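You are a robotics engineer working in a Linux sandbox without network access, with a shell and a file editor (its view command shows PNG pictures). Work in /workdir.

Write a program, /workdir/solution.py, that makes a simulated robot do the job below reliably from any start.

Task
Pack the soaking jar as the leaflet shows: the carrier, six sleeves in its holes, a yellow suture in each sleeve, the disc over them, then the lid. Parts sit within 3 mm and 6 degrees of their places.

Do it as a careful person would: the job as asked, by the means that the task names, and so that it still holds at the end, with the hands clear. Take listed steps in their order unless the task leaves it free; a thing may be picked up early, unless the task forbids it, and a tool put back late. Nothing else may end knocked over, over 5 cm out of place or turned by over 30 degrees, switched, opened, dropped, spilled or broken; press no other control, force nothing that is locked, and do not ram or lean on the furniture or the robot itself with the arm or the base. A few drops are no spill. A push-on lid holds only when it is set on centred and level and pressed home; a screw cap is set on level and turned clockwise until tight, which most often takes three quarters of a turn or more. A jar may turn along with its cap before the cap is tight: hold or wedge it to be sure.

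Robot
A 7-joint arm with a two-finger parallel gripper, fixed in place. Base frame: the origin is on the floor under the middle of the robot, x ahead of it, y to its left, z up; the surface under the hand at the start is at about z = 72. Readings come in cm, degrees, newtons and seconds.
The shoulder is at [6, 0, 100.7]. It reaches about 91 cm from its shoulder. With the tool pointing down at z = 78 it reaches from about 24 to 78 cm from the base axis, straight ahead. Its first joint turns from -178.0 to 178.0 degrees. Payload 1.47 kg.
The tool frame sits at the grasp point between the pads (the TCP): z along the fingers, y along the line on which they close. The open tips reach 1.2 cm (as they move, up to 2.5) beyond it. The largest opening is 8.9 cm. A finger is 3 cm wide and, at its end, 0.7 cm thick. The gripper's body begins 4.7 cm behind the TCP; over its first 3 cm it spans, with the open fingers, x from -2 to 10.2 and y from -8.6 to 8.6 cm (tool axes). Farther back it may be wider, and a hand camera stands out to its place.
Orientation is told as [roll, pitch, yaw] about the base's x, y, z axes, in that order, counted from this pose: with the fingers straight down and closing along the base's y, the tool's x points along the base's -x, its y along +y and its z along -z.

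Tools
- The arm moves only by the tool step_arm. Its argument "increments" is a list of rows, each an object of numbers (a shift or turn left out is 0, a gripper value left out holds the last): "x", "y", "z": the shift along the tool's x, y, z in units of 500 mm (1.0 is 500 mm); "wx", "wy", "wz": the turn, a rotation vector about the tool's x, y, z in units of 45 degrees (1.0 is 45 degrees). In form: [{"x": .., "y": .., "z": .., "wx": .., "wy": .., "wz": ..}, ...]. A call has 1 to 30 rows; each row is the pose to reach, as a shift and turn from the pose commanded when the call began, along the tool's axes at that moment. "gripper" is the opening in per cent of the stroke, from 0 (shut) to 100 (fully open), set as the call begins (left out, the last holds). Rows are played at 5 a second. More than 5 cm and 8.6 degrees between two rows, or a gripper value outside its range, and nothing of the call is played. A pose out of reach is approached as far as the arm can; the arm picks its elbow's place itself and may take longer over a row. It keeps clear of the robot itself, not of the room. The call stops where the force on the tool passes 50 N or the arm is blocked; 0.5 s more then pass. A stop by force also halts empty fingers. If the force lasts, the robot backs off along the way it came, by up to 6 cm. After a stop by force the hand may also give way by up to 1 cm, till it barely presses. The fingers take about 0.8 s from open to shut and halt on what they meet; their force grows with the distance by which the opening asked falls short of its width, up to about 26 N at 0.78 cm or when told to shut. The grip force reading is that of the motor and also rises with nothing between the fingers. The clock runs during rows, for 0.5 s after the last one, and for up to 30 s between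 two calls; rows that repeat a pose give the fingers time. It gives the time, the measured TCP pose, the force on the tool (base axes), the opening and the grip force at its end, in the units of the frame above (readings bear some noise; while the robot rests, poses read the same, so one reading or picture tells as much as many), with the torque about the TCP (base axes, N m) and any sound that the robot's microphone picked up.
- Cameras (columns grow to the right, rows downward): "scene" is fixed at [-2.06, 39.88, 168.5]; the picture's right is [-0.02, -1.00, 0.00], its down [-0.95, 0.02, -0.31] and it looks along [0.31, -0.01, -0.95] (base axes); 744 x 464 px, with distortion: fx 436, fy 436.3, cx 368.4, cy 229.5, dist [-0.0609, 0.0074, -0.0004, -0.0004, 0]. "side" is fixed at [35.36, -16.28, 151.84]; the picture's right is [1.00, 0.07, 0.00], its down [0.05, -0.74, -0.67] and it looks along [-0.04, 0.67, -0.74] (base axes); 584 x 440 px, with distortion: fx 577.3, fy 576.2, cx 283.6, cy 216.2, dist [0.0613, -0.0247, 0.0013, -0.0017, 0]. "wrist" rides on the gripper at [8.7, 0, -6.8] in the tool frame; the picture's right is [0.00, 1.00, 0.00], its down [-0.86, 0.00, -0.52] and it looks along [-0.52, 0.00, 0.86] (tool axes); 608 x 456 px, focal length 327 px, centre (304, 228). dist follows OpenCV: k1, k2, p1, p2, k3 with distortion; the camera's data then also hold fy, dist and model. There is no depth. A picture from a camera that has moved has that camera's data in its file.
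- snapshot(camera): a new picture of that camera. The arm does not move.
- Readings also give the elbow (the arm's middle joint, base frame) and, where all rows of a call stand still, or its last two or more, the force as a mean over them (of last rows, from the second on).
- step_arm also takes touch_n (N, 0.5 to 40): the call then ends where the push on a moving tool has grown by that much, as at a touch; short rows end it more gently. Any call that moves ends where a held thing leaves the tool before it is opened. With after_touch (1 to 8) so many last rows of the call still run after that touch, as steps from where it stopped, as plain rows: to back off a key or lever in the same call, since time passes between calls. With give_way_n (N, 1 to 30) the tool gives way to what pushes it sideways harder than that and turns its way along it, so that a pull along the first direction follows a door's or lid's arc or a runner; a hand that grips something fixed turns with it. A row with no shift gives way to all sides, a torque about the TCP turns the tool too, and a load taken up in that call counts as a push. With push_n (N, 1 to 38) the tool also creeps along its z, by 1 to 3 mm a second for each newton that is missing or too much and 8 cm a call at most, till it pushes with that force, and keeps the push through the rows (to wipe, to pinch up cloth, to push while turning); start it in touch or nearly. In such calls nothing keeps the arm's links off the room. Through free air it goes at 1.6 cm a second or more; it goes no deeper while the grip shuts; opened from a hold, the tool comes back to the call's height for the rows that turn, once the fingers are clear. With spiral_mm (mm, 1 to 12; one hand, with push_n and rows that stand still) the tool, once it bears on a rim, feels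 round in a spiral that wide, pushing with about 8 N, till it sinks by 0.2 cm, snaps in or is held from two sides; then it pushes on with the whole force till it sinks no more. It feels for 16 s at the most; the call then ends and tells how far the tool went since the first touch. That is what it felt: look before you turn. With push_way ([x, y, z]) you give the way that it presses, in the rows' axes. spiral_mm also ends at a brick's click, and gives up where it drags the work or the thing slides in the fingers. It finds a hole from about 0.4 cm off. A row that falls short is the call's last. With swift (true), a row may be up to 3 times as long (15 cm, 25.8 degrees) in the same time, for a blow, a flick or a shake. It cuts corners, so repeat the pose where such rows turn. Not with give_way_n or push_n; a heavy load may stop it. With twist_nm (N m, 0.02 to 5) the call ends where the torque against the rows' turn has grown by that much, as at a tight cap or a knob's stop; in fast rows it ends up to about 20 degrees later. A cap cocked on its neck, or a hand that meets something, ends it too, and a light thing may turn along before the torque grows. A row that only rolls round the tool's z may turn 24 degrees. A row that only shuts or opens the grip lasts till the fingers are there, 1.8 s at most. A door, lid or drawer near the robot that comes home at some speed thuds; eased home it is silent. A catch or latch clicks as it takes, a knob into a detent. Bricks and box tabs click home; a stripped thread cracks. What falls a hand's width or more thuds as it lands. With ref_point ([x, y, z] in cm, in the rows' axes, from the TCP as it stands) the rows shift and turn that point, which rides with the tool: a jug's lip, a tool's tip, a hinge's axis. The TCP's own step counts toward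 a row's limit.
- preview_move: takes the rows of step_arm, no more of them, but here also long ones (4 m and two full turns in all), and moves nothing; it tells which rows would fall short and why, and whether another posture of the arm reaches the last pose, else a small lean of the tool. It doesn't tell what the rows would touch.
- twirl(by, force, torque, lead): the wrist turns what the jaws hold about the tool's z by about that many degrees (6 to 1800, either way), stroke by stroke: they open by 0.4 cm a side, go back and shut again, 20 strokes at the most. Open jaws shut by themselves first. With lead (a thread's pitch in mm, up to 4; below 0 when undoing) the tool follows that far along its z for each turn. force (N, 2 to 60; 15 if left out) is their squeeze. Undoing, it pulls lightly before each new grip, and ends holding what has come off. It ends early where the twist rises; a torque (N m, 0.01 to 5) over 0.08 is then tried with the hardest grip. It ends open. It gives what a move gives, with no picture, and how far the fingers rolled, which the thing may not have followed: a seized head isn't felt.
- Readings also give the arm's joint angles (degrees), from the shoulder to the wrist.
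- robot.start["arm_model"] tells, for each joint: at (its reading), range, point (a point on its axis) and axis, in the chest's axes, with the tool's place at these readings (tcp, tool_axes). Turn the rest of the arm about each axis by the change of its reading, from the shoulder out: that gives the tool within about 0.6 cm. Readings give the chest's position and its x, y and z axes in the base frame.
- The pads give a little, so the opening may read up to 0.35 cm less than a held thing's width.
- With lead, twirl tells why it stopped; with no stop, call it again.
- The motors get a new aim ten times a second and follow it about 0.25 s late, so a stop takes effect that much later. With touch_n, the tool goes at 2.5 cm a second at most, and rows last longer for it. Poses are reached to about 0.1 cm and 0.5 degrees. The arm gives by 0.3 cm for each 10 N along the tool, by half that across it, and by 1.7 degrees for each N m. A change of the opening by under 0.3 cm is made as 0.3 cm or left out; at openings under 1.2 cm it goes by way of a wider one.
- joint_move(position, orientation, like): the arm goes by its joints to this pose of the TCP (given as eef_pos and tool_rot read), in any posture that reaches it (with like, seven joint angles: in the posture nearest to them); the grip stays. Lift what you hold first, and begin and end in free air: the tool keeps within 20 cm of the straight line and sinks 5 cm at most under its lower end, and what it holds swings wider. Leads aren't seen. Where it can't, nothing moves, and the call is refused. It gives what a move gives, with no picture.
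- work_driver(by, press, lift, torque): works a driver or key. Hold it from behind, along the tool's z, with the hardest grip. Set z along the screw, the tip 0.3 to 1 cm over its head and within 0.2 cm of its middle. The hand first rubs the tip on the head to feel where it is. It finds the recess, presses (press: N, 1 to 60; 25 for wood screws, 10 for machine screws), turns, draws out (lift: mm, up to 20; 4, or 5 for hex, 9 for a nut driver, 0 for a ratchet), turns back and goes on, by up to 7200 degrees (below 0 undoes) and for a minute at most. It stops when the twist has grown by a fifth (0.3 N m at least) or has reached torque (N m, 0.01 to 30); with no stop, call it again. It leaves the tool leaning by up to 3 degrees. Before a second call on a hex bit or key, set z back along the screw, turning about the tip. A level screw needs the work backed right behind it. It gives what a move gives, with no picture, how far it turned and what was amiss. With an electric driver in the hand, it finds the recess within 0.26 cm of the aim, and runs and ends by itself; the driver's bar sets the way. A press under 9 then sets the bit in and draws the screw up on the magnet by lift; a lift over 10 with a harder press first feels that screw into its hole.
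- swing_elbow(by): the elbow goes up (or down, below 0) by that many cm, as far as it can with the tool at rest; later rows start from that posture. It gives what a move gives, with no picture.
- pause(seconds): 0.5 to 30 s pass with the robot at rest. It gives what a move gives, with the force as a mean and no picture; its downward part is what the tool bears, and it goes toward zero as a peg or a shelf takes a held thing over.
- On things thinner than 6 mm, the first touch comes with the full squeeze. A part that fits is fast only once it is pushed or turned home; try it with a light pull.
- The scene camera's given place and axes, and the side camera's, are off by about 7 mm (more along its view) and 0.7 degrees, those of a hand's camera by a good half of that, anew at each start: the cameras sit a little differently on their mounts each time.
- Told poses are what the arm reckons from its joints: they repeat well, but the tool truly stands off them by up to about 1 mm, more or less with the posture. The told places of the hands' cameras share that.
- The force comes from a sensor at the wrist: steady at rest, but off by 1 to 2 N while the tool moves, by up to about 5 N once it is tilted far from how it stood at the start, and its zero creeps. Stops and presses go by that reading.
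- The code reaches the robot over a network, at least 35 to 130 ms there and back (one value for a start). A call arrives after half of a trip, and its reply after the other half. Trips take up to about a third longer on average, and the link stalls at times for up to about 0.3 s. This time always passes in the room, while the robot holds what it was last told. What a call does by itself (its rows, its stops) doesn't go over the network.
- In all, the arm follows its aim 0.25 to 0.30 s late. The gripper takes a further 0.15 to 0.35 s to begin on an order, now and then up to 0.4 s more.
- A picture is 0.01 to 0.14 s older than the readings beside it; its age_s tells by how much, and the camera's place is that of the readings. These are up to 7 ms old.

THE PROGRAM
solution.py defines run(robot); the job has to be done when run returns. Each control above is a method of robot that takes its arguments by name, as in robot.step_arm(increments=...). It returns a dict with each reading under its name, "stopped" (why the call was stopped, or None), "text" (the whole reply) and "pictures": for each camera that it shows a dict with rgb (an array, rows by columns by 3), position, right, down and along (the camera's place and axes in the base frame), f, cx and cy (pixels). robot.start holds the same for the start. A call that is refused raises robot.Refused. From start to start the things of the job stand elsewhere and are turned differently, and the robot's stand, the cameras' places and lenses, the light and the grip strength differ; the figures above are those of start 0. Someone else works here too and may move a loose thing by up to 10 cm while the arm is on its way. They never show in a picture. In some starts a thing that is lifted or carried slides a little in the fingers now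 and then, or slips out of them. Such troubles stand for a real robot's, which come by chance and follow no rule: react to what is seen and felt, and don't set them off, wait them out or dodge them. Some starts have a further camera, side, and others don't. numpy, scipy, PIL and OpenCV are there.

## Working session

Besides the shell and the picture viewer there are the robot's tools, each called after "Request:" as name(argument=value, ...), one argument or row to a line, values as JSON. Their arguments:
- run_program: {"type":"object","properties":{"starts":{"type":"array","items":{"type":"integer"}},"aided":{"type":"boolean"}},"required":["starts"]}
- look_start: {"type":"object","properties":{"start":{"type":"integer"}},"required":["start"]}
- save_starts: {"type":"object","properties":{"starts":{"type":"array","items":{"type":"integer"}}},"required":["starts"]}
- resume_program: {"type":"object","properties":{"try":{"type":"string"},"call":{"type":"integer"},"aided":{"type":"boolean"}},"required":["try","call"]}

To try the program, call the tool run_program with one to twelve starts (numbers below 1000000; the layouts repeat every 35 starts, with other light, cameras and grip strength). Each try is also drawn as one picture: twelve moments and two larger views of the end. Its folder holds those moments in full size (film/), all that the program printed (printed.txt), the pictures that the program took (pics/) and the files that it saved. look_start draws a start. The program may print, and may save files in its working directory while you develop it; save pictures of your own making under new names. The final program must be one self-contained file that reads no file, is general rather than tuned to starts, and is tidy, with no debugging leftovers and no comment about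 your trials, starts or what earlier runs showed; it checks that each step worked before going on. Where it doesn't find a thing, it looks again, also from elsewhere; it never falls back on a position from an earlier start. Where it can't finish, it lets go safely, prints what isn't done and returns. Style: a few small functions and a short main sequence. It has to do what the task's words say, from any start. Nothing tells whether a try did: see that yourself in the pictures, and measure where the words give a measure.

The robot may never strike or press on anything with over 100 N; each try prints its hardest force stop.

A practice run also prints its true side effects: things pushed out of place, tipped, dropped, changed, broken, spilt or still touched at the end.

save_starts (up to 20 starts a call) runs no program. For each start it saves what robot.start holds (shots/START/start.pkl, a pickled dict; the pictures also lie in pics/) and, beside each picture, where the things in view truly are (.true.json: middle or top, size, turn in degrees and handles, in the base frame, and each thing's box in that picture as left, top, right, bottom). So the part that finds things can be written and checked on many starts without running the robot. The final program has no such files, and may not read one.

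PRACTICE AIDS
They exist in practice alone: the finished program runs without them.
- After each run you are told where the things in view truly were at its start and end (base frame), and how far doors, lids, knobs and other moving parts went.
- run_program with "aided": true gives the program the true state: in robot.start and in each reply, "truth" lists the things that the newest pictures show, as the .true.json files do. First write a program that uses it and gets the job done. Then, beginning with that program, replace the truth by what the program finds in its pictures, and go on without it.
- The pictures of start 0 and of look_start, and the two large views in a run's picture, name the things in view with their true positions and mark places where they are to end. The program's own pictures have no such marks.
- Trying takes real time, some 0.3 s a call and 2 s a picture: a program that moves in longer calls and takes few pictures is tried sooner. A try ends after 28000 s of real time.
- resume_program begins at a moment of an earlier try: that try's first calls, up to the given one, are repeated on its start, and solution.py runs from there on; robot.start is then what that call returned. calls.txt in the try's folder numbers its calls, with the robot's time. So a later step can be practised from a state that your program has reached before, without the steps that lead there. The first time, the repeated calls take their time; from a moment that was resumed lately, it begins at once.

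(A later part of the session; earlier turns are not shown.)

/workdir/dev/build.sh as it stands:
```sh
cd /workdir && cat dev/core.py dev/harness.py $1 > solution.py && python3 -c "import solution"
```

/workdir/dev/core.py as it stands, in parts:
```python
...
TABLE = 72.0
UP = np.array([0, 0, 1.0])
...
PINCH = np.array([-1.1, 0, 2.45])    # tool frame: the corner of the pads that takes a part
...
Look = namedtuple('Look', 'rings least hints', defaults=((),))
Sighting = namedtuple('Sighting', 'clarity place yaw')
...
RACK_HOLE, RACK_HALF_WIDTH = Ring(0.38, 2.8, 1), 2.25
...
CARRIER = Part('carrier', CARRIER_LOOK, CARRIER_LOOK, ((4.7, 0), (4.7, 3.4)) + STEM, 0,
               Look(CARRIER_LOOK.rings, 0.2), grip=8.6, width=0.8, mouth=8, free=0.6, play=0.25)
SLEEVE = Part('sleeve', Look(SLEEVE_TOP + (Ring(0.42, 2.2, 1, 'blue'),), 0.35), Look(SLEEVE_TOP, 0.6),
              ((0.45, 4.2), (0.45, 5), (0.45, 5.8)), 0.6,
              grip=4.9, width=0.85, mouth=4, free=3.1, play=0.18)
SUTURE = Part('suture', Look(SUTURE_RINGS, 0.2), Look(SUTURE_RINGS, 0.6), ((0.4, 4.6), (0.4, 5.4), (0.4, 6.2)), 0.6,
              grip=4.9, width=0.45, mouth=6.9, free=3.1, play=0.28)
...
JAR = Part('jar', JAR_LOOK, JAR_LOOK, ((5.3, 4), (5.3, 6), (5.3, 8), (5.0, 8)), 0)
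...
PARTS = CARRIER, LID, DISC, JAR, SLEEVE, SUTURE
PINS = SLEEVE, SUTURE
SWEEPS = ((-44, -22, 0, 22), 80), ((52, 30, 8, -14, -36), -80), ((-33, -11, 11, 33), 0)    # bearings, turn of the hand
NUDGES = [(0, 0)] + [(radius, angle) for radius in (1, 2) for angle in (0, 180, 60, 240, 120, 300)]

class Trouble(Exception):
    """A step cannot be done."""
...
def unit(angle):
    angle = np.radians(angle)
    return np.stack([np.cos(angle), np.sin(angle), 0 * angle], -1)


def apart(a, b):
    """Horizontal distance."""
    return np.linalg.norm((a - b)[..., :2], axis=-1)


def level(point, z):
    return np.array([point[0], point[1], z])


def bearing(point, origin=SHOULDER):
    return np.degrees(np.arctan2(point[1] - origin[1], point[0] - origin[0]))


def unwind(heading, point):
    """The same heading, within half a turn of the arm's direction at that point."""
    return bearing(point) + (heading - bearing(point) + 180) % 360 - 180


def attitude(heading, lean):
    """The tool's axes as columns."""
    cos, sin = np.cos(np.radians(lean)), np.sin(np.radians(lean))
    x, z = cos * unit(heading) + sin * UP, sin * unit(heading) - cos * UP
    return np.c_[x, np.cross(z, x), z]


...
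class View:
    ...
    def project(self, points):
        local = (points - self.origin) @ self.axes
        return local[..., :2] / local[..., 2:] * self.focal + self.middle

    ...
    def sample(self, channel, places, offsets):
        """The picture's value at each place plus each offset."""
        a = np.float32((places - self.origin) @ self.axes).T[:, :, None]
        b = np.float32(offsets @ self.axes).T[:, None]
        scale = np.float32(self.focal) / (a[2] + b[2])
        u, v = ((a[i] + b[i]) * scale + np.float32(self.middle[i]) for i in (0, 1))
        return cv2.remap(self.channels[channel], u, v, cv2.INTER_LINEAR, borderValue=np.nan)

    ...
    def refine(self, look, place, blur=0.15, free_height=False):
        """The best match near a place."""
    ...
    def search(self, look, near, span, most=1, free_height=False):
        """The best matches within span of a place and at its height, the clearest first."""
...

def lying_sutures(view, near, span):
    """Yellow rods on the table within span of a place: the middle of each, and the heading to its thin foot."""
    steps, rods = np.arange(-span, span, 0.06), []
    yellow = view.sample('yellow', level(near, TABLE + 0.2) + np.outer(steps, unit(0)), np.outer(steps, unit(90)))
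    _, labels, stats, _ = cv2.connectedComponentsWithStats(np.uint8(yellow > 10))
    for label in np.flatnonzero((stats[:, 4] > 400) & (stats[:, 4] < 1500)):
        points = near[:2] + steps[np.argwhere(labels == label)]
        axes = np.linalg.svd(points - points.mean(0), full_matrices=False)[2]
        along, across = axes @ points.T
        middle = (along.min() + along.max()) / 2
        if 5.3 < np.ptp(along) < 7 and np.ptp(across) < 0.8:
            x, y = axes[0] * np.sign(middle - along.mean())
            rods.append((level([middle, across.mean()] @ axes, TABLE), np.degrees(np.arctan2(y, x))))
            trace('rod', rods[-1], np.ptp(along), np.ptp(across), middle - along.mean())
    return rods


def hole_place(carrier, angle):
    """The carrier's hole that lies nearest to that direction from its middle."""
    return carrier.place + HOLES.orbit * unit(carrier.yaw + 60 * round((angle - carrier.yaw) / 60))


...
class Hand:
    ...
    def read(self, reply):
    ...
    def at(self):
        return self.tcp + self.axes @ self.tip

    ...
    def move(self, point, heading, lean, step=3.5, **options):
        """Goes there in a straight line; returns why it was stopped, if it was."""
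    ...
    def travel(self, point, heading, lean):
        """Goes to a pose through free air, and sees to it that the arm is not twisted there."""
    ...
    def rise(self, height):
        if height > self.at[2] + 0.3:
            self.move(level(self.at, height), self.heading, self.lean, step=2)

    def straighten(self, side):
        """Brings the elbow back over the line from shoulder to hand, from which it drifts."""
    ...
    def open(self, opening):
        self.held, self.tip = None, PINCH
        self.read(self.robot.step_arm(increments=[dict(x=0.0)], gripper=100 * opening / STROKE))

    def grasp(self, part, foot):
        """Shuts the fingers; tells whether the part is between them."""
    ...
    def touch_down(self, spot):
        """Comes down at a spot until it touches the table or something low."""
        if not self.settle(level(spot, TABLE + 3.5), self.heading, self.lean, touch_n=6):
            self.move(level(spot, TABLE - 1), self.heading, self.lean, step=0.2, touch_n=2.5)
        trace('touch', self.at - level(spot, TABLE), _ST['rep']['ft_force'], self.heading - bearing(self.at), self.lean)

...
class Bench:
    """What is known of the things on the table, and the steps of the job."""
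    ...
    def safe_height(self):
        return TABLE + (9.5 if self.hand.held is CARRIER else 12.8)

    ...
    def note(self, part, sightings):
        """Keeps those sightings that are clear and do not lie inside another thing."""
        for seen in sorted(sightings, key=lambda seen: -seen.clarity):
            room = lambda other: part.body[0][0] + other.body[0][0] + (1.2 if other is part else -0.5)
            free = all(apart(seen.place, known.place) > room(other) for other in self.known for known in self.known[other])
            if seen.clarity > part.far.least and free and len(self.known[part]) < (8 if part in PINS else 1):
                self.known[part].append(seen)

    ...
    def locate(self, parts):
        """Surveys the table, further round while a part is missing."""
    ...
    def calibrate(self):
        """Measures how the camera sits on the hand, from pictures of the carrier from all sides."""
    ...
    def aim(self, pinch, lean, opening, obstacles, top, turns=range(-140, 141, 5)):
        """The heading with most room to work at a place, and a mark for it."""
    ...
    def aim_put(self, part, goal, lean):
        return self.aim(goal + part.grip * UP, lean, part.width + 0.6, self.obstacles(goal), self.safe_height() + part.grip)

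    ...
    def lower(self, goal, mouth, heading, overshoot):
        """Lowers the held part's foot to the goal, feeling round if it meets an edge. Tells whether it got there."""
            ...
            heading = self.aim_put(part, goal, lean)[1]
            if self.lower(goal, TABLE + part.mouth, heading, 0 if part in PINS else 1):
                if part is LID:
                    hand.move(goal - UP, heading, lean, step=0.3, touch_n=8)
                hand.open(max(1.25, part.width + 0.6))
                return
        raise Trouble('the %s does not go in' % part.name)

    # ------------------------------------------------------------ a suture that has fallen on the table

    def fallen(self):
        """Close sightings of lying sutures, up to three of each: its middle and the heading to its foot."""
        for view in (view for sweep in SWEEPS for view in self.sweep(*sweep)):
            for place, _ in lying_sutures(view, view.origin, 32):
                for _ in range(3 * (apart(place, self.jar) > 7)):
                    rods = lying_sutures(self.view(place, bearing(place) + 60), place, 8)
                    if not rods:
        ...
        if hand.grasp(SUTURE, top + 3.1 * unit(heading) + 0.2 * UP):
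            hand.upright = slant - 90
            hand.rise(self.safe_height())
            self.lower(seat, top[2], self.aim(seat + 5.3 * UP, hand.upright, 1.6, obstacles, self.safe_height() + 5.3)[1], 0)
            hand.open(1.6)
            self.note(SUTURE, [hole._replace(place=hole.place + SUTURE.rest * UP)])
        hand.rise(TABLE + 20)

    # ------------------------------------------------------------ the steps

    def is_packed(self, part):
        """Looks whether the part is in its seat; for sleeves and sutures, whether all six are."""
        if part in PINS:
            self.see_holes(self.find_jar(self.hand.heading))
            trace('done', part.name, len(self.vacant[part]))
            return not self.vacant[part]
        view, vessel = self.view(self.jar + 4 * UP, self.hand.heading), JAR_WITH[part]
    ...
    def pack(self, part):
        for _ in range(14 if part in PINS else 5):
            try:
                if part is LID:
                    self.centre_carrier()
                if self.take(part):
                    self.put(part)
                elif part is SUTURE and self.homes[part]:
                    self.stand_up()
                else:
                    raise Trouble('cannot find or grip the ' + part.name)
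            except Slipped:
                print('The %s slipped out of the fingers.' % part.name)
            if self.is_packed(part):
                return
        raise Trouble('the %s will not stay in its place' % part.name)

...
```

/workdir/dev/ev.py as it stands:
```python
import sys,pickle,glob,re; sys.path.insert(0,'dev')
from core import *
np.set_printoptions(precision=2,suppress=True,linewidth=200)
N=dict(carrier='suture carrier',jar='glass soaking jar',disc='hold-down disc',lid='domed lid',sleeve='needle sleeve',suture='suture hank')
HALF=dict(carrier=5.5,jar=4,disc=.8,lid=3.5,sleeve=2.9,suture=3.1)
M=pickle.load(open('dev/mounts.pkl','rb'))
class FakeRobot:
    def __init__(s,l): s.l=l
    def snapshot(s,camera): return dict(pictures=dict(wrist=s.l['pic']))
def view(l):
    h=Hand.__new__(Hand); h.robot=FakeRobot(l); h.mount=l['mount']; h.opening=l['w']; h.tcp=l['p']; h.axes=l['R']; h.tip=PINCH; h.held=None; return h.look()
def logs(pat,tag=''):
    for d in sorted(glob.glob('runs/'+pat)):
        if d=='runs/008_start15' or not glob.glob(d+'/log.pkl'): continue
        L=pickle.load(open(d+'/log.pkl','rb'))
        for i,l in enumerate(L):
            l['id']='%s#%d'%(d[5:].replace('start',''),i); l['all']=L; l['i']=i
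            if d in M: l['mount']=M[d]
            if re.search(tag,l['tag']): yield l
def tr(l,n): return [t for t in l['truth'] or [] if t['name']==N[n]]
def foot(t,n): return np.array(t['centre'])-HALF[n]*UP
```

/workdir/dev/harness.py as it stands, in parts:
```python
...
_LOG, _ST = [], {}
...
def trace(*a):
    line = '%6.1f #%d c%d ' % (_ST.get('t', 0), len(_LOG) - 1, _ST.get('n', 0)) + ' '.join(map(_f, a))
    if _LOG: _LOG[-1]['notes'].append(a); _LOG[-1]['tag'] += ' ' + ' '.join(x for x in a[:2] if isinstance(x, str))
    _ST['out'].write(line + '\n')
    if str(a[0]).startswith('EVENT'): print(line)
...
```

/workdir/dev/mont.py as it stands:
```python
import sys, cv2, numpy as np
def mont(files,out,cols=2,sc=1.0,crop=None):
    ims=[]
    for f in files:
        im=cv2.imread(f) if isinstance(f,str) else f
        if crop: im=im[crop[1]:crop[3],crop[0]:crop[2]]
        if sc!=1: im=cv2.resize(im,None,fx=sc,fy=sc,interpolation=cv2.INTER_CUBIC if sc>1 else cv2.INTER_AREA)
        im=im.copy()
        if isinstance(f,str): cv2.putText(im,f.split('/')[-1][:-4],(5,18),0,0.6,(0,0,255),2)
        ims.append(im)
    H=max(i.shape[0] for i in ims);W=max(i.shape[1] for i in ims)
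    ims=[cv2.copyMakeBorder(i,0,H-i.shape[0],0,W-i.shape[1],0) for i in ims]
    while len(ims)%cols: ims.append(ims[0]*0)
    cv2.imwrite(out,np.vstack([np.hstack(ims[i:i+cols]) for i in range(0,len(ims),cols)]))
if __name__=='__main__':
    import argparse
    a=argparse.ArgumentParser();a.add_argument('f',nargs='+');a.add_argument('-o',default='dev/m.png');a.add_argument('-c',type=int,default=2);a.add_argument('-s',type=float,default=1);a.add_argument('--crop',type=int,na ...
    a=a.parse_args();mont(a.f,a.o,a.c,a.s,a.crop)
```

```bash
cd /workdir && python3 - <<'E'
import sys; sys.path.insert(0,'dev')
from ev import *
from mont import mont
ims=[]
for l in logs('024*','close'):
    v=view(l); T=[t for t in tr(l,'sleeve') if t['tilt']>30]
    t=min(T,key=lambda t:apart(np.array(t['centre']),v.origin)); u=v.project(np.array(t['centre']))
    im=l['pic']['rgb'][:,:,::-1]; im=cv2.getRectSubPix(np.ascontiguousarray(im),(140,140),tuple(map(float,u))); im=cv2.resize(im,None,fx=2,fy=2,interpolation=cv2.INTER_CUBIC); cv2.putText(im,l['id'],(4,18),0,.6,(0,0,255),2); ims.append(im)
mont(ims,'dev/m.png',6)
E
```

```text
(no output)
```

View /workdir/dev/m.png

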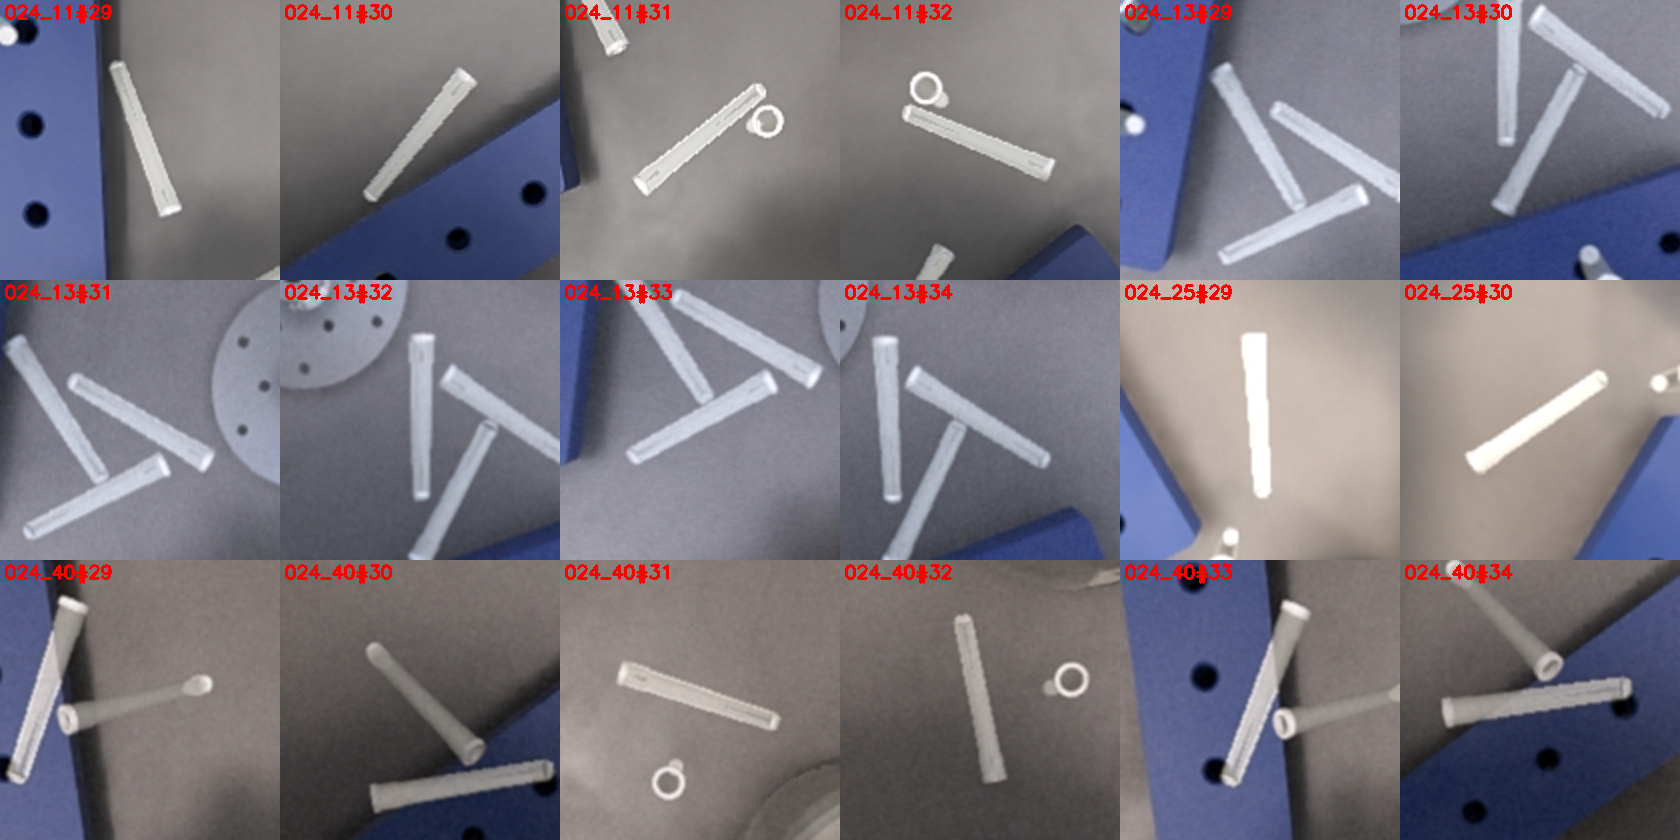

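```bash
cd /workdir && python3 - <<'E'
s=open('dev/core.py').read()
old=s[s.index("def lying_sutures"):s.index("def hole_place")]
new='''def lying_pins(view, part, near, span):
    """Bright rods on the table within span of a place: the middle of each, and the heading to its thin foot."""
    steps, rods = np.arange(-span, span, 0.06), []
    table = view.sample(part.near.rings[0].channel, level(near, TABLE + 0.3) + np.outer(steps, unit(0)), np.outer(steps, unit(90)))
    ridges = cv2.morphologyEx(np.nan_to_num(table, nan=255), cv2.MORPH_TOPHAT, np.ones((25, 25)))
    _, labels, stats, _ = cv2.connectedComponentsWithStats(np.uint8(ridges > (10 if part is SUTURE else 20)))
    for label in np.flatnonzero((stats[:, 4] > 800 * part.width) & (stats[:, 4] < 2000)):
        points = near[:2] + steps[np.argwhere(labels == label)]
        axes = np.linalg.svd(points - points.mean(0), full_matrices=False)[2]
        along, across = axes @ points.T
        middle = (along.min() + along.max()) / 2
        if 5 < np.ptp(along) < 7.2 and np.ptp(across) < part.width + 0.45:
            x, y = axes[0] * np.sign(middle - along.mean())
            rods.append((level([middle, across.mean()] @ axes, TABLE), np.degrees(np.arctan2(y, x))))
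            trace('rod', rods[-1], np.ptp(along), np.ptp(across), middle - along.mean(), stats[label, 4])
    return rods


'''
open('dev/core.py','w').write(s.replace(old,new))
E
cat > dev/t30.py <<'E'
import sys; sys.path.insert(0,'dev')
from ev import *
import core
TR=[]; core.trace=lambda *a: TR.append(a)
part=dict(sleeve=SLEEVE,suture=SUTURE)[sys.argv[2]]; quiet=len(sys.argv)>3
n=0
for l in logs(sys.argv[1]):
    v=view(l); far=l['p'][2]>99
    if quiet and not far: continue
    if 'held' in l['tag']: continue
    n+=1
    T=[t for t in tr(l,part.name) if t['tilt']>30 and 70<t['centre'][2]<76]
    T=[t for t in T if 30<v.project(np.array(t['centre']))[0]<578 and 30<v.project(np.array(t['centre']))[1]<426]
    TR.clear(); lying_pins(v,part,v.origin,32 if far else 12)
    used=set()
    for t in T:
        c=np.array(t['centre']); p=v.origin+(c-v.origin)*(72.3-v.origin[2])/(c[2]-v.origin[2])
        if not far and apart(p,v.origin)>9: continue
        m=[i for i,a in enumerate(TR) if apart(a[1][0],p)<1.5]; used|=set(m)
        if not quiet: print(l['id'],'far' if far else 'near',c,t['tilt'],[((TR[i][1][0]-p)[:2],round(TR[i][1][1]),np.array(TR[i][2:])) for i in m] or 'MISSED at %s'%v.project(c))
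    for i,a in enumerate(TR):
        if i not in used: print(l['id'],'far' if far else 'near','FALSE',a[1][0],np.array(a[2:]),v.project(a[1][0]))
print(n)
E
python3 dev/t30.py '024*' sleeve | grep -v "FALSE" | cut -c1-150; python3 dev/t30.py '02[23]*' sleeve q | cut -c1-150 | head -70
```

```text
024_11#18 near [22.9 54.6 72.4] 89 [(array([0.02, 0.11]), 153, array([   5.98,    0.94,   -0.22, 1232.  ]))]
024_11#19 near [22.9 54.6 72.4] 89 [(array([0.05, 0.09]), 153, array([   6.01,    0.91,   -0.19, 1252.  ]))]
024_11#20 near [22.9 54.6 72.4] 89 [(array([0.14, 0.08]), 153, array([   6.09,    0.91,   -0.18, 1232.  ]))]
024_11#23 far [22.9 54.6 72.4] 89 [(array([0.06, 0.06]), 153, array([   6.2 ,    0.94,   -0.28, 1251.  ]))]
024_11#23 far [29.8 52.5 72.4] 89 MISSED at [277.53 159.79]
024_11#24 far [22.9 54.6 72.4] 89 [(array([0.16, 0.06]), 153, array([   6.12,    0.94,   -0.26, 1242.  ]))]
024_11#24 far [29.8 52.5 72.4] 89 MISSED at [313.3  338.99]
024_11#26 far [22.9 54.6 72.4] 89 [(array([0.02, 0.09]), 153, array([   6.36,    0.94,   -0.23, 1255.  ]))]
024_11#26 far [29.8 52.5 72.4] 89 MISSED at [108.7  293.24]
024_11#27 far [22.9 54.6 72.4] 89 [(array([-0.21,  0.24]), 153, array([   5.5 ,    1.08,   -0.05, 1082.  ]))]
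024_11#27 far [29.8 52.5 72.4] 89 MISSED at [290.18 254.03]
024_11#28 far [22.9 54.6 72.4] 89 [(array([0.15, 0.05]), 153, array([   6.17,    0.91,   -0.22, 1298.  ]))]
024_11#28 far [29.8 52.5 72.4] 89 MISSED at [472.79 285.59]
024_11#29 near [22.9 54.6 72.4] 89 [(array([0.1 , 0.12]), 153, array([   6.01,    0.97,   -0.28, 1229.  ]))]
024_11#29 near [29.8 52.5 72.4] 89 MISSED at [344.56 246.76]
024_11#30 near [22.9 54.6 72.4] 89 [(array([0.06, 0.12]), 153, array([   5.98,    0.91,   -0.18, 1260.  ]))]
024_11#30 near [29.8 52.5 72.4] 89 [(array([-0.06,  0.08]), 74, array([   6.  ,    0.95,   -0.13, 1310.  ]))]
024_11#31 near [22.9 54.6 72.4] 89 [(array([0.06, 0.13]), 153, array([   6.04,    0.94,   -0.31, 1197.  ]))]
024_11#31 near [29.8 52.5 72.4] 89 MISSED at [298.51 166.63]
024_11#32 near [22.9 54.6 72.4] 89 MISSED at [264.73 254.31]
024_11#32 near [29.8 52.5 72.4] 89 [(array([-0.05,  0.07]), 74, array([   6.01,    0.92,   -0.14, 1268.  ]))]
024_13#20 near [12.3 65.1 72.4] 89 MISSED at [317.52  98.94]
024_13#20 near [14.3 67.3 72.4] 89 [(array([0.15, 0.01]), -158, array([   6.23,    0.95,   -0.13, 1400.  ]))]
024_13#20 near [15.6 64.2 72.4] 89 MISSED at [362.91  78.81]
024_13#23 far [12.3 65.1 72.4] 89 MISSED at [358.84 166.99]
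024_13#23 far [14.3 67.3 72.4] 89 MISSED at [382.95 174.84]
024_13#23 far [15.6 64.2 72.4] 89 MISSED at [363.36 195.79]
024_13#24 far [12.3 65.1 72.4] 89 MISSED at [385.78 376.97]
024_13#24 far [14.3 67.3 72.4] 89 MISSED at [405.26 393.12]
024_13#24 far [15.6 64.2 72.4] 89 MISSED at [379.42 405.32]
024_13#26 far [12.3 65.1 72.4] 89 MISSED at [122.62 220.38]
024_13#26 far [14.3 67.3 72.4] 89 MISSED at [129.82 196.15]
024_13#26 far [15.6 64.2 72.4] 89 MISSED at [151.2  215.12]
024_13#27 far [12.3 65.1 72.4] 89 MISSED at [330.7 187. ]
024_13#27 far [14.3 67.3 72.4] 89 [(array([0.15, 0.07]), -158, array([   6.23,    0.98,   -0.13, 1479.  ]))]
024_13#27 far [15.6 64.2 72.4] 89 MISSED at [359.17 192.91]
024_13#28 far [12.3 65.1 72.4] 89 MISSED at [540.15 236.74]
024_13#28 far [14.3 67.3 72.4] 89 [(array([0.24, 0.05]), -158, array([   6.62,    0.92,   -0.16, 1433.  ]))]
024_13#28 far [15.6 64.2 72.4] 89 MISSED at [564.53 253.03]
024_13#29 near [12.3 65.1 72.4] 89 MISSED at [307.12 165.57]
024_13#29 near [14.3 67.3 72.4] 89 [(array([0.11, 0.01]), -158, array([   6.13,    0.95,   -0.13, 1387.  ]))]
024_13#29 near [15.6 64.2 72.4] 89 MISSED at [323.12 208.9 ]
024_13#30 near [12.3 65.1 72.4] 89 MISSED at [307.2  162.51]
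024_13#30 near [14.3 67.3 72.4] 89 [(array([ 0.1 , -0.02]), -158, array([   6.12,    0.96,   -0.18, 1378.  ]))]
024_13#30 near [15.6 64.2 72.4] 89 MISSED at [337.8  124.73]
024_13#31 near [12.3 65.1 72.4] 89 MISSED at [266.59 158.92]
024_13#31 near [14.3 67.3 72.4] 89 [(array([0.06, 0.  ]), -158, array([   6.07,    0.94,   -0.13, 1378.  ]))]
024_13#31 near [15.6 64.2 72.4] 89 MISSED at [285.04 202.4 ]
024_13#32 near [12.3 65.1 72.4] 89 MISSED at [323.89 198.9 ]
024_13#32 near [14.3 67.3 72.4] 89 [(array([ 0.06, -0.03]), -158, array([   6.07,    0.97,   -0.16, 1351.  ]))]
024_13#32 near [15.6 64.2 72.4] 89 MISSED at [352.85 161.76]
024_13#33 near [12.3 65.1 72.4] 89 MISSED at [287.86 118.56]
024_13#33 near [14.3 67.3 72.4] 89 [(array([ 0.1, -0. ]), -158, array([   6.06,    0.94,   -0.14, 1345.  ]))]
024_13#33 near [15.6 64.2 72.4] 89 MISSED at [307.19 163.48]
024_13#34 near [12.3 65.1 72.4] 89 MISSED at [279.25 200.55]
024_13#34 near [14.3 67.3 72.4] 89 [(array([ 0.07, -0.03]), -158, array([   6.06,    0.98,   -0.17, 1364.  ]))]
024_13#34 near [15.6 64.2 72.4] 89 MISSED at [306.45 162.66]
024_25#20 near [23.  53.8 72.4] 89 [(array([-0.09,  0.1 ]), -45, array([   5.94,    0.98,    0.15, 1299.  ]))]
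024_25#23 far [23.  53.8 72.4] 89 [(array([-0.4 ,  0.09]), -44, array([   6.37,    0.97,    0.14, 1472.  ]))]
024_25#24 far [23.  53.8 72.4] 89 [(array([-0.24,  0.05]), -44, array([   5.99,    0.94,    0.12, 1399.  ]))]
024_25#26 far [23.  53.8 72.4] 89 [(array([-0.03, -0.05]), 135, array([   6.11,    0.89,   -0.08, 1344.  ]))]
024_25#27 far [23.  53.8 72.4] 89 [(array([-0.13,  0.14]), -44, array([   6.2 ,    1.02,    0.15, 1501.  ]))]
024_25#28 far [23.  53.8 72.4] 89 [(array([-0.14,  0.25]), -44, array([   6.11,    1.02,    0.1 , 1466.  ]))]
024_25#29 near [23.  53.8 72.4] 89 [(array([-0.12,  0.04]), -44, array([   6.03,    0.9 ,    0.15, 1297.  ]))]
024_25#30 near [23.  53.8 72.4] 89 [(array([-0.08,  0.1 ]), -44, array([   6.03,    0.98,    0.15, 1337.  ]))]
024_40#18 near [13.2 60.8 73.7] 58 [(array([-0.1 , -0.11]), 61, array([   5.08,    1.14,    0.33, 1003.  ]))]
024_40#19 near [13.2 60.9 73.7] 58 [(array([-0.01, -0.22]), 71, array([  5.2 ,   1.18,  -0.37, 851.  ]))]
024_40#20 near [13.2 60.9 73.7] 58 [(array([-0.06, -0.19]), 66, array([  5.13,   1.16,   0.42, 763.  ]))]
024_40#22 far [23.  58.7 72.4] 89 [(array([-0.17,  0.18]), 23, array([   6.26,    1.27,    0.12, 1578.  ]))]
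024_40#23 far [13.2 60.9 73.7] 58 MISSED at [310.23 149.14]
024_40#23 far [23.  58.7 72.4] 89 [(array([-0.15,  0.12]), 26, array([   6.01,    0.97,    0.14, 1393.  ]))]
024_40#23 far [11.3 58.5 75.2] 89 MISSED at [282.59 140.59]
024_40#24 far [13.2 60.9 73.7] 58 MISSED at [346.43 354.24]
024_40#24 far [11.3 58.5 75.2] 89 MISSED at [324.17 344.41]
024_40#26 far [13.2 60.9 73.7] 58 MISSED at [ 93.49 263.63]
024_40#26 far [23.  58.7 72.4] 89 [(array([-0.05,  0.11]), 25, array([   6.09,    0.95,    0.11, 1429.  ]))]
024_40#26 far [11.3 58.5 75.2] 89 MISSED at [ 79.95 293.39]
024_40#27 far [13.2 60.9 73.7] 58 MISSED at [297.44 220.83]
024_40#27 far [23.  58.7 72.4] 89 [(array([-0.02,  0.18]), 26, array([   6.07,    0.91,    0.1 , 1351.  ]))]
024_40#27 far [11.3 58.5 75.2] 89 MISSED at [282.47 244.94]
024_40#28 far [13.2 60.9 73.7] 58 MISSED at [502.59 259.87]
024_40#28 far [23.  58.7 72.4] 89 MISSED at [572.45 298.52]
024_40#28 far [11.3 58.5 75.2] 89 MISSED at [488.57 278.26]
024_40#29 near [13.2 60.9 73.7] 58 MISSED at [298.84 160.9 ]
024_40#29 near [11.3 58.5 75.2] 89 [(array([-0.03,  0.13]), -56, array([   6.87,    1.1 ,    0.14, 1690.  ]))]
024_40#30 near [13.2 60.9 73.7] 58 [(array([-0.03, -0.2 ]), 68, array([   5.69,    1.14,    0.33, 1152.  ]))]
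024_40#30 near [11.3 58.5 75.2] 89 [(array([-0.03,  0.11]), -57, array([   6.85,    1.15,    0.18, 1731.  ]))]
024_40#31 near [23.  58.7 72.4] 89 [(array([-0.07,  0.05]), 26, array([   6.01,    0.9 ,    0.13, 1316.  ]))]
024_40#32 near [23.  58.7 72.4] 89 [(array([-0.01,  0.03]), 26, array([   6.04,    0.91,    0.14, 1281.  ]))]
024_40#33 near [13.2 60.9 73.7] 58 MISSED at [345.6  162.84]
024_40#33 near [11.3 58.5 75.2] 89 [(array([-0.03,  0.12]), -57, array([   6.89,    1.07,    0.1 , 1667.  ]))]
024_40#34 near [13.2 60.9 73.7] 58 [(array([-0.01, -0.23]), 70, array([  5.37,   1.16,   0.46, 877.  ]))]
024_40#34 near [11.3 58.5 75.2] 89 [(array([-0.05,  0.11]), -57, array([   6.89,    1.05,    0.11, 1710.  ]))]
186
022_12#1 far FALSE [65.77 66.83 72.  ] [   5.82    1.1    -0.16 1121.  ] [532.08  52.62]
022_12#2 far FALSE [52.09 80.91 72.  ] [   5.31    0.99   -0.1  1008.  ] [596.02 170.22]
022_12#11 far FALSE [65.43 66.73 72.  ] [   5.61    1.17   -0.19 1056.  ] [530.04  52.84]
022_12#12 far FALSE [51.73 80.83 72.  ] [  5.05   0.94  -0.13 956.  ] [597.31 169.39]
022_14#3 far FALSE [-0.45 31.83 72.  ] [   5.39    1.02   -0.03 1233.  ] [ 69.91 205.68]
022_14#3 far FALSE [26.35 87.97 72.  ] [  6.12   0.82  -0.18 837.  ] [588.39 274.45]
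022_14#3 far FALSE [27.96 87.8  72.  ] [  6.01   1.02   0.13 881.  ] [591.11 287.76]
022_14#13 far FALSE [-0.6  32.09 72.  ] [   5.35    1.1    -0.02 1229.  ] [ 69.17 207.87]
022_14#60 far FALSE [-0.68 32.19 72.  ] [   5.3     1.06   -0.02 1192.  ] [ 70.22 206.2 ]
022_14#60 far FALSE [35.43 80.   72.  ] [  5.2    0.77   0.38 730.  ] [546.91 372.47]
022_14#60 far FALSE [35.82 80.77 72.  ] [  5.15   0.91  -0.05 741.  ] [554.1  373.64]
022_14#64 far FALSE [-0.83 31.86 72.  ] [   5.43    1.02   -0.01 1231.  ] [502.55 354.69]
022_14#64 far FALSE [27.34 87.89 72.  ] [  6.31   1.14   0.17 946.  ] [78.88 38.19]
022_14#78 far FALSE [41.44 80.98 72.  ] [   6.84    1.22    0.09 1645.  ] [540.73 136.16]
022_14#79 far FALSE [-0.6  32.02 72.  ] [   5.26    1.02   -0.01 1193.  ] [ 70.22 206.55]
022_14#79 far FALSE [25.98 88.   72.  ] [  5.48   0.82  -0.19 706.  ] [586.83 277.03]
022_14#79 far FALSE [27.63 87.78 72.  ] [  5.5    0.91  -0.01 779.  ] [589.3  290.82]
022_14#80 far FALSE [10.71 60.5  72.  ] [  6.06   0.71   0.39 705.  ] [368.58  39.54]
022_14#81 far FALSE [-0.84 31.91 72.  ] [   5.43    1.05   -0.03 1248.  ] [501.   353.88]
022_14#81 far FALSE [23.96 45.7  72.  ] [  5.15   0.92   0.06 903.  ] [423.38 128.05]
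022_14#81 far FALSE [27.34 87.87 72.  ] [  6.31   1.15   0.19 837.  ] [77.52 36.98]
022_14#88 far FALSE [32.76 82.33 72.  ] [  5.43   0.91   0.01 810.  ] [565.81  62.95]
022_18#0 far FALSE [32.12 33.85 72.  ] [  5.18   0.65  -0.01 727.  ] [48.47 53.49]
022_18#12 far FALSE [37.12 79.32 72.  ] [  5.49   1.27   0.2  725.  ] [476.64  39.81]
022_22#55 far FALSE [53.18 75.3  72.  ] [  6.37   0.8   -0.01 994.  ] [538.91 116.47]
022_23#13 far FALSE [13.4  86.62 72.  ] [  6.11   0.64  -0.16 758.  ] [562.41 229.58]
022_23#63 far FALSE [13.22 86.77 72.  ] [  6.58   0.56  -0.33 739.  ] [561.69 229.88]
022_26#3 far FALSE [19.39 86.63 72.  ] [  6.07   0.61  -0.27 743.  ] [549.33 180.19]
022_27#3 far FALSE [-2.71 31.14 72.  ] [   5.64    1.02   -0.12 1353.  ] [ 67.51 204.45]
022_27#13 far FALSE [-2.49 31.13 72.  ] [   5.69    1.09   -0.09 1372.  ] [ 66.05 204.71]
022_29#54 far FALSE [34.85  0.17 72.  ] [   5.56    1.02    0.04 1284.  ] [ 72.57 327.08]
022_29#54 far FALSE [62.71 37.24 72.  ] [   5.71    1.13    0.11 1154.  ] [299.93   7.19]
022_29#58 far FALSE [-8.77 30.14 72.  ] [   7.02    1.25   -0.13 1922.  ] [494.43 351.9 ]
022_29#60 far FALSE [50.78 76.73 72.  ] [  5.9    1.     0.01 829.  ] [ 38.99 203.94]
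022_29#62 far FALSE [35.46  0.95 72.  ] [   5.26    1.02    0.07 1160.  ] [550.84 238.21]
022_29#69 far FALSE [34.82  0.13 72.  ] [   5.6     1.06    0.04 1306.  ] [ 71.33 329.98]
022_29#69 far FALSE [62.78 37.35 72.  ] [   6.24    1.27    0.17 1364.  ] [298.85   7.63]
022_29#70 far FALSE [79.99 54.45 72.  ] [   7.      1.02   -0.03 1096.  ] [577.41 123.17]
022_29#77 far FALSE [35.35  0.87 72.  ] [   5.3     0.98    0.05 1142.  ] [550.74 237.1 ]
022_33#0 far FALSE [63.93 -8.13 72.  ] [  5.82   0.78   0.01 944.  ] [315.34 435.43]
022_33#10 far FALSE [63.68 -7.67 72.  ] [   6.41    0.77    0.07 1074.  ] [313.79 430.11]
022_34#2 far FALSE [48.45 78.93 72.  ] [   5.14    1.09    0.04 1173.  ] [583.18 273.68]
022_34#12 far FALSE [48.46 79.53 72.  ] [   5.14    1.11    0.04 1163.  ] [583.1  272.17]
022_34#12 far FALSE [56.17 73.49 72.  ] [   5.73    1.28    0.11 1368.  ] [575.49 353.9 ]
022_34#13 far FALSE [33.97 86.42 72.  ] [  5.78   1.14  -0.3  857.  ] [585.6  428.68]
023_14#3 far FALSE [-0.42 31.82 72.  ] [   5.35    1.06   -0.03 1238.  ] [ 68.65 206.77]
023_14#13 far FALSE [-0.66 32.12 72.  ] [   5.26    1.08   -0.04 1188.  ] [ 67.77 204.54]
023_14#13 far FALSE [27.69 87.79 72.  ] [  5.36   0.82  -0.   715.  ] [587.49 290.74]
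023_14#59 far FALSE [-0.64 32.04 72.  ] [   5.35    1.06   -0.   1212.  ] [ 68.2  205.38]
023_14#59 far FALSE [26.36 87.75 72.  ] [  5.96   0.76  -0.05 792.  ] [584.51 281.04]
023_14#59 far FALSE [27.83 87.67 72.  ] [  5.53   0.91  -0.06 757.  ] [587.59 293.02]
023_26#1 far FALSE [27.8  14.02 72.  ] [   6.05    1.03    0.01 1212.  ] [ 47.23 309.35]
023_26#3 far FALSE [19.39 86.57 72.  ] [  5.98   0.6   -0.07 749.  ] [550.73 181.37]
023_26#11 far FALSE [28.77 14.79 72.  ] [   5.83    1.      0.07 1084.  ] [ 50.37 309.89]
023_26#55 far FALSE [28.79 14.7  72.  ] [   5.83    1.      0.07 1136.  ] [ 47.14 314.31]
023_29#34 far FALSE [34.99  0.17 72.  ] [   5.73    1.06    0.01 1322.  ] [ 73.64 330.93]
023_29#40 far FALSE [49.82 76.44 72.  ] [   7.16    0.75    0.17 1015.  ] [ 44.09 210.6 ]
023_29#40 far FALSE [50.74 76.75 72.  ] [  5.62   0.98   0.08 776.  ] [ 38.97 204.07]
023_29#42 far FALSE [35.54  0.85 72.  ] [   5.3     0.98    0.09 1126.  ] [549.92 238.46]
023_35#1 far FALSE [73.58 66.49 72.  ] [   6.44    1.28    0.2  1465.  ] [594.   104.28]
023_36#2 far FALSE [60.83 72.49 72.  ] [  6.8    0.85  -0.02 895.  ] [595.67 319.68]
023_36#12 far FALSE [59.72 73.67 72.  ] [  6.09   0.69   0.18 757.  ] [596.77 306.68]
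023_37#1 far FALSE [74.59 65.38 72.  ] [   6.48    1.18    0.16 1372.  ] [592.09 100.27]
023_37#1 far FALSE [76.84 56.65 72.  ] [   6.58    1.22   -0.38 1335.  ] [576.52 174.61]
023_37#13 far FALSE [18.57 86.24 72.  ] [  6.53   0.65   0.   801.  ] [548.56 195.84]
023_39#1 far FALSE [52.68 73.33 72.  ] [   6.06    1.28   -0.18 1350.  ] [507.77  70.09]
023_39#1 far FALSE [54.   73.51 72.  ] [  5.38   1.07  -0.59 769.  ] [517.69  75.28]
023_39#11 far FALSE [52.74 73.64 72.  ] [   5.1     1.24   -0.09 1102.  ] [506.2   71.07]
023_40#58 far FALSE [38.5  81.31 72.  ] [  5.41   0.67  -0.07 705.  ] [84.06 64.63]
023_40#76 far FALSE [26.38 57.42 72.  ] [  5.53   1.29  -0.32 867.  ] [215.87 231.11]
```

```bash
cd /workdir && python3 - <<'E'
s=open('dev/core.py').read()
old=s[s.index("    # ------------------------------------------------------------ a suture that has fallen"):s.index("    # ------------------------------------------------------------ the steps")]
new='''    # ------------------------------------------------------------ after a slip

    def landed(self, part):
        """Where a part that has just slipped may stand. A sleeve may land upright on its rack or on the table,
        so it is looked at from two sides, which tells its height."""
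        if part is not SLEEVE:
            return [Sighting(0, home, 0) for home in self.homes[part][-1:]]
        spot, found = level(self.hand.at, TABLE), []
        first, second = (self.view(spot + 6 * UP, self.hand.heading, lean) for lean in (5, 35))
        for seen in first.search(part.near, spot, 6, 8):
            ray = seen.place + LENGTH[part] * UP - first.origin
            guesses = [seen.place + height * ray / ray[2] for height in (0, part.rest, RACK_HOLE.height)]
            best, guess = max(((second.refine(part.near, guess), guess) for guess in guesses),
                              key=lambda pair: pair[0].clarity - apart(pair[0].place, pair[1]))
            trace('landed', seen, best, best.place - guess)
            if min(seen.clarity, best.clarity) > part.near.least and apart(best.place, guess) < 0.4:
                if all(apart(best.place, known.place) > 0.8 for known in self.known[part] + found):
                    found.append(best)
        return found

    def fallen(self, part):
        """Close sightings of pins that lie by the way from rack to jar, up to three of each: middle, and heading to the foot."""
        way = np.linspace(self.homes[part], [self.jar], 8)
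        for view in (view for sweep in SWEEPS for view in self.sweep(*sweep)):
            for place, _ in lying_pins(view, part, view.origin, 32):
                likely = apart(place, self.jar) > 7 and apart(way, place).min() < (13 if part is SLEEVE else 25)
                for _ in range(3 * likely):
                    rods = lying_pins(self.view(place, bearing(place) + 60), part, place, 8)
                    if not rods:
                        break
                    yield min(rods, key=lambda rod: apart(rod[0], place))

    def roll_away(self, point, row):
        """Rolls what lies at a point away from the rack, under the shut fingertips."""
        hand, hole = self.hand, row[apart(row, point).argmin()]
        away = bearing(point, hole)
        spot = hole + (RACK_HALF_WIDTH + 0.6) * unit(away)
        hand.rise(self.safe_height())
        hand.open(0)
        hand.travel(level(spot, hand.at[2]), away, 0)
        hand.touch_down(spot)
        hand.move(hand.at + 3 * unit(away) - 0.1 * UP, away, 0, step=1, touch_n=10)
        trace('raked', hand.at - spot, _ST['rep']['ft_force'])

    def take_fallen(self, part):
        """Grips a lying pin from above, where there is room and if possible by its thick part."""
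        hand, top, opening = self.hand, self.safe_height(), part.width + 1
        homes = np.array([level(home, TABLE + RACK_HOLE.height) for home in self.homes[part]])
        row = np.vstack(np.linspace(homes[0], homes, 30))
        rack = np.vstack([row + RACK_HALF_WIDTH * unit(angle) for angle in range(0, 360, 20)])
        flaws = {-2: 0, -3.7: 0.15, -0.5: 0.15, 0.6: 0.3}
        for middle, heading in self.fallen(part):
            gap = apart(row, middle).min() - RACK_HALF_WIDTH
            obstacles = np.vstack([self.obstacles(middle)] + [rack] * int(gap > 0))
            turn = np.clip(unwind(heading, middle) - bearing(middle), -168, 168)
            pinch = lambda along, aside: middle + attitude(heading, 0) @ [along, aside, 0]
            mark = lambda along, aside, lean: self.aim(pinch(along, aside), lean, opening, obstacles, top, [turn])[0] - lean / 40 - flaws[along]
            along, aside, lean = max(product(flaws, (0, 0.35, -0.35), (0, 8)), key=lambda plan: mark(*plan))
            trace('lying', middle, turn, along, aside, lean, mark(along, aside, lean), gap)
            hand.open(opening)
            hand.travel(level(pinch(along, aside), top), bearing(middle) + turn, lean)
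            hand.touch_down(pinch(along, aside))
            if hand.grasp(part, level(middle, hand.at[2])):
                return True
            if 0 < gap < 2:
                self.roll_away(middle, row)
            else:
                flaws[along] += 0.4
        return False

    def stand_up(self, part):
        """Stands a fallen pin in its rack: lays it on top, grips it anew from aslant, and tilts the hand over."""
        hand, home, slant, opening = self.hand, level(self.homes[part][0], TABLE), 47, part.width + 1.1
        hole = self.view(home + RACK_HOLE.height * UP, bearing(home) + 60).search(Look((RACK_HOLE,), 0), home, 4, 3)[0]
        trace('hole', hole)
        if hole.clarity < 0.6 or not self.take_fallen(part):
            raise Trouble('cannot find or grip the ' + part.name)
        top, seat, obstacles = hole.place + RACK_HOLE.height * UP, hole.place + UP, self.obstacles(home)
        heading = self.aim(top, slant, opening, obstacles, self.safe_height())[1]
        hand.rise(self.safe_height())
        hand.travel(level(top, hand.at[2]), heading, hand.lean)
        hand.touch_down(top)
        hand.open(part.width + 0.85)
        hand.move(top - (LENGTH[part] / 2 - 0.9) * unit(heading) + 0.7 * UP, heading, slant, touch_n=6)
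        hand.touch_down(hand.at)
        if hand.grasp(part, top + LENGTH[part] / 2 * unit(heading) + 0.25 * UP):
            hand.upright = slant - 90
            hand.rise(self.safe_height())
            self.lower(seat, top[2], self.aim(seat + 5.3 * UP, hand.upright, opening, obstacles, self.safe_height() + 5.3)[1], 0)
            hand.open(opening)
            self.note(part, [hole._replace(place=hole.place + part.rest * UP)])
        hand.rise(TABLE + 20)

'''
s=s.replace(old,new)
s=s.replace("""PINS = SLEEVE, SUTURE
""","""PINS = SLEEVE, SUTURE
LENGTH = {SLEEVE: 5.8, SUTURE: 6.2}
""")
old="""                elif part is SUTURE and self.homes[part]:
                    self.stand_up()
"""
new="""                elif part in PINS and self.homes[part]:
                    self.stand_up(part)
"""
assert old in s; s=s.replace(old,new)
old="""                print('The %s slipped out of the fingers.' % part.name)
"""
new=old+"""                self.known[part][:0] = self.landed(part)
"""
assert old in s; s=s.replace(old,new)
open('dev/core.py','w').write(s)
E
cat > dev/x_sleeve2.py <<'E'

def _run(robot):
    # five sleeves packed as usual, the sixth is let go again and again, in different ways
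    b=Bench(robot); h=b.hand; rng=np.random.default_rng(abs(int(robot.start['eef_pos'][0]*100))+1)
    h.straighten(1); b.calibrate(); b.locate(PARTS); b.jar=b.known[JAR][0].place
    b.pack(CARRIER)
    put=b.put; n=[0]
    def state():
        T=[(t['centre'],t.get('tilt')) for t in _LOG[-1]['truth'] or [] if t['name']=='needle sleeve' and apart(np.array(t['centre']),b.jar)>6]; return T
    def drop(part):
        if n[0] and len(b.vacant[SLEEVE])==1: print('  OK held')
        if n[0]>=6 or len(b.vacant[SLEEVE])>1 and not (n[0]==0 and len(b.vacant[SLEEVE])==4): return put(part)
        n[0]+=1; home=b.homes[SLEEVE][0]; kind=0 if n[0]==1 else rng.integers(4)
        if kind==0 and apart(h.at,b.homes[SLEEVE][-1])<1 and h.at[2]>72.3: h.rise(h.at[2]+4); h.move(h.at+rng.uniform(.2,.7)*unit(rng.uniform(0,360)),h.heading,h.lean); h.open(1.8)
        else:
            h.rise(b.safe_height()); d=b.jar-home; p=level(home+d*rng.uniform(.15,1-10/np.linalg.norm(d)),h.at[2]); h.travel(p,b.aim_put(SLEEVE,p,h.lean)[1],h.lean)
            if kind>=2:
                h.held=None; r=h.row(h.at+unit(b.middle+rng.uniform(-100,100))*5,h.heading,h.lean)
                h.read(robot.step_arm(increments=[{k:v*f for k,v in r.items()} for f in (.2,.4,.6,.8,1)],gripper=22)); h.tip=PINCH
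            else: h.open(1.8)
        h.open(0) if h.at[2]>84 else None
        raise Slipped
    b.put=drop; landed=b.landed
    def l2(part):
        f=landed(part); print('dropped',state() if len(b.vacant[SLEEVE])==1 else '','found',[s.place for s in f]); return f
    b.landed=l2
    import builtins
    for i in range(2):
        try: b.pack(SLEEVE); print('PACKED'); break
        except Trouble as e:
            print(e)
            if 'stay' not in str(e): break
E
sh dev/build.sh dev/x_sleeve2.py
```

```text
(no output)
```

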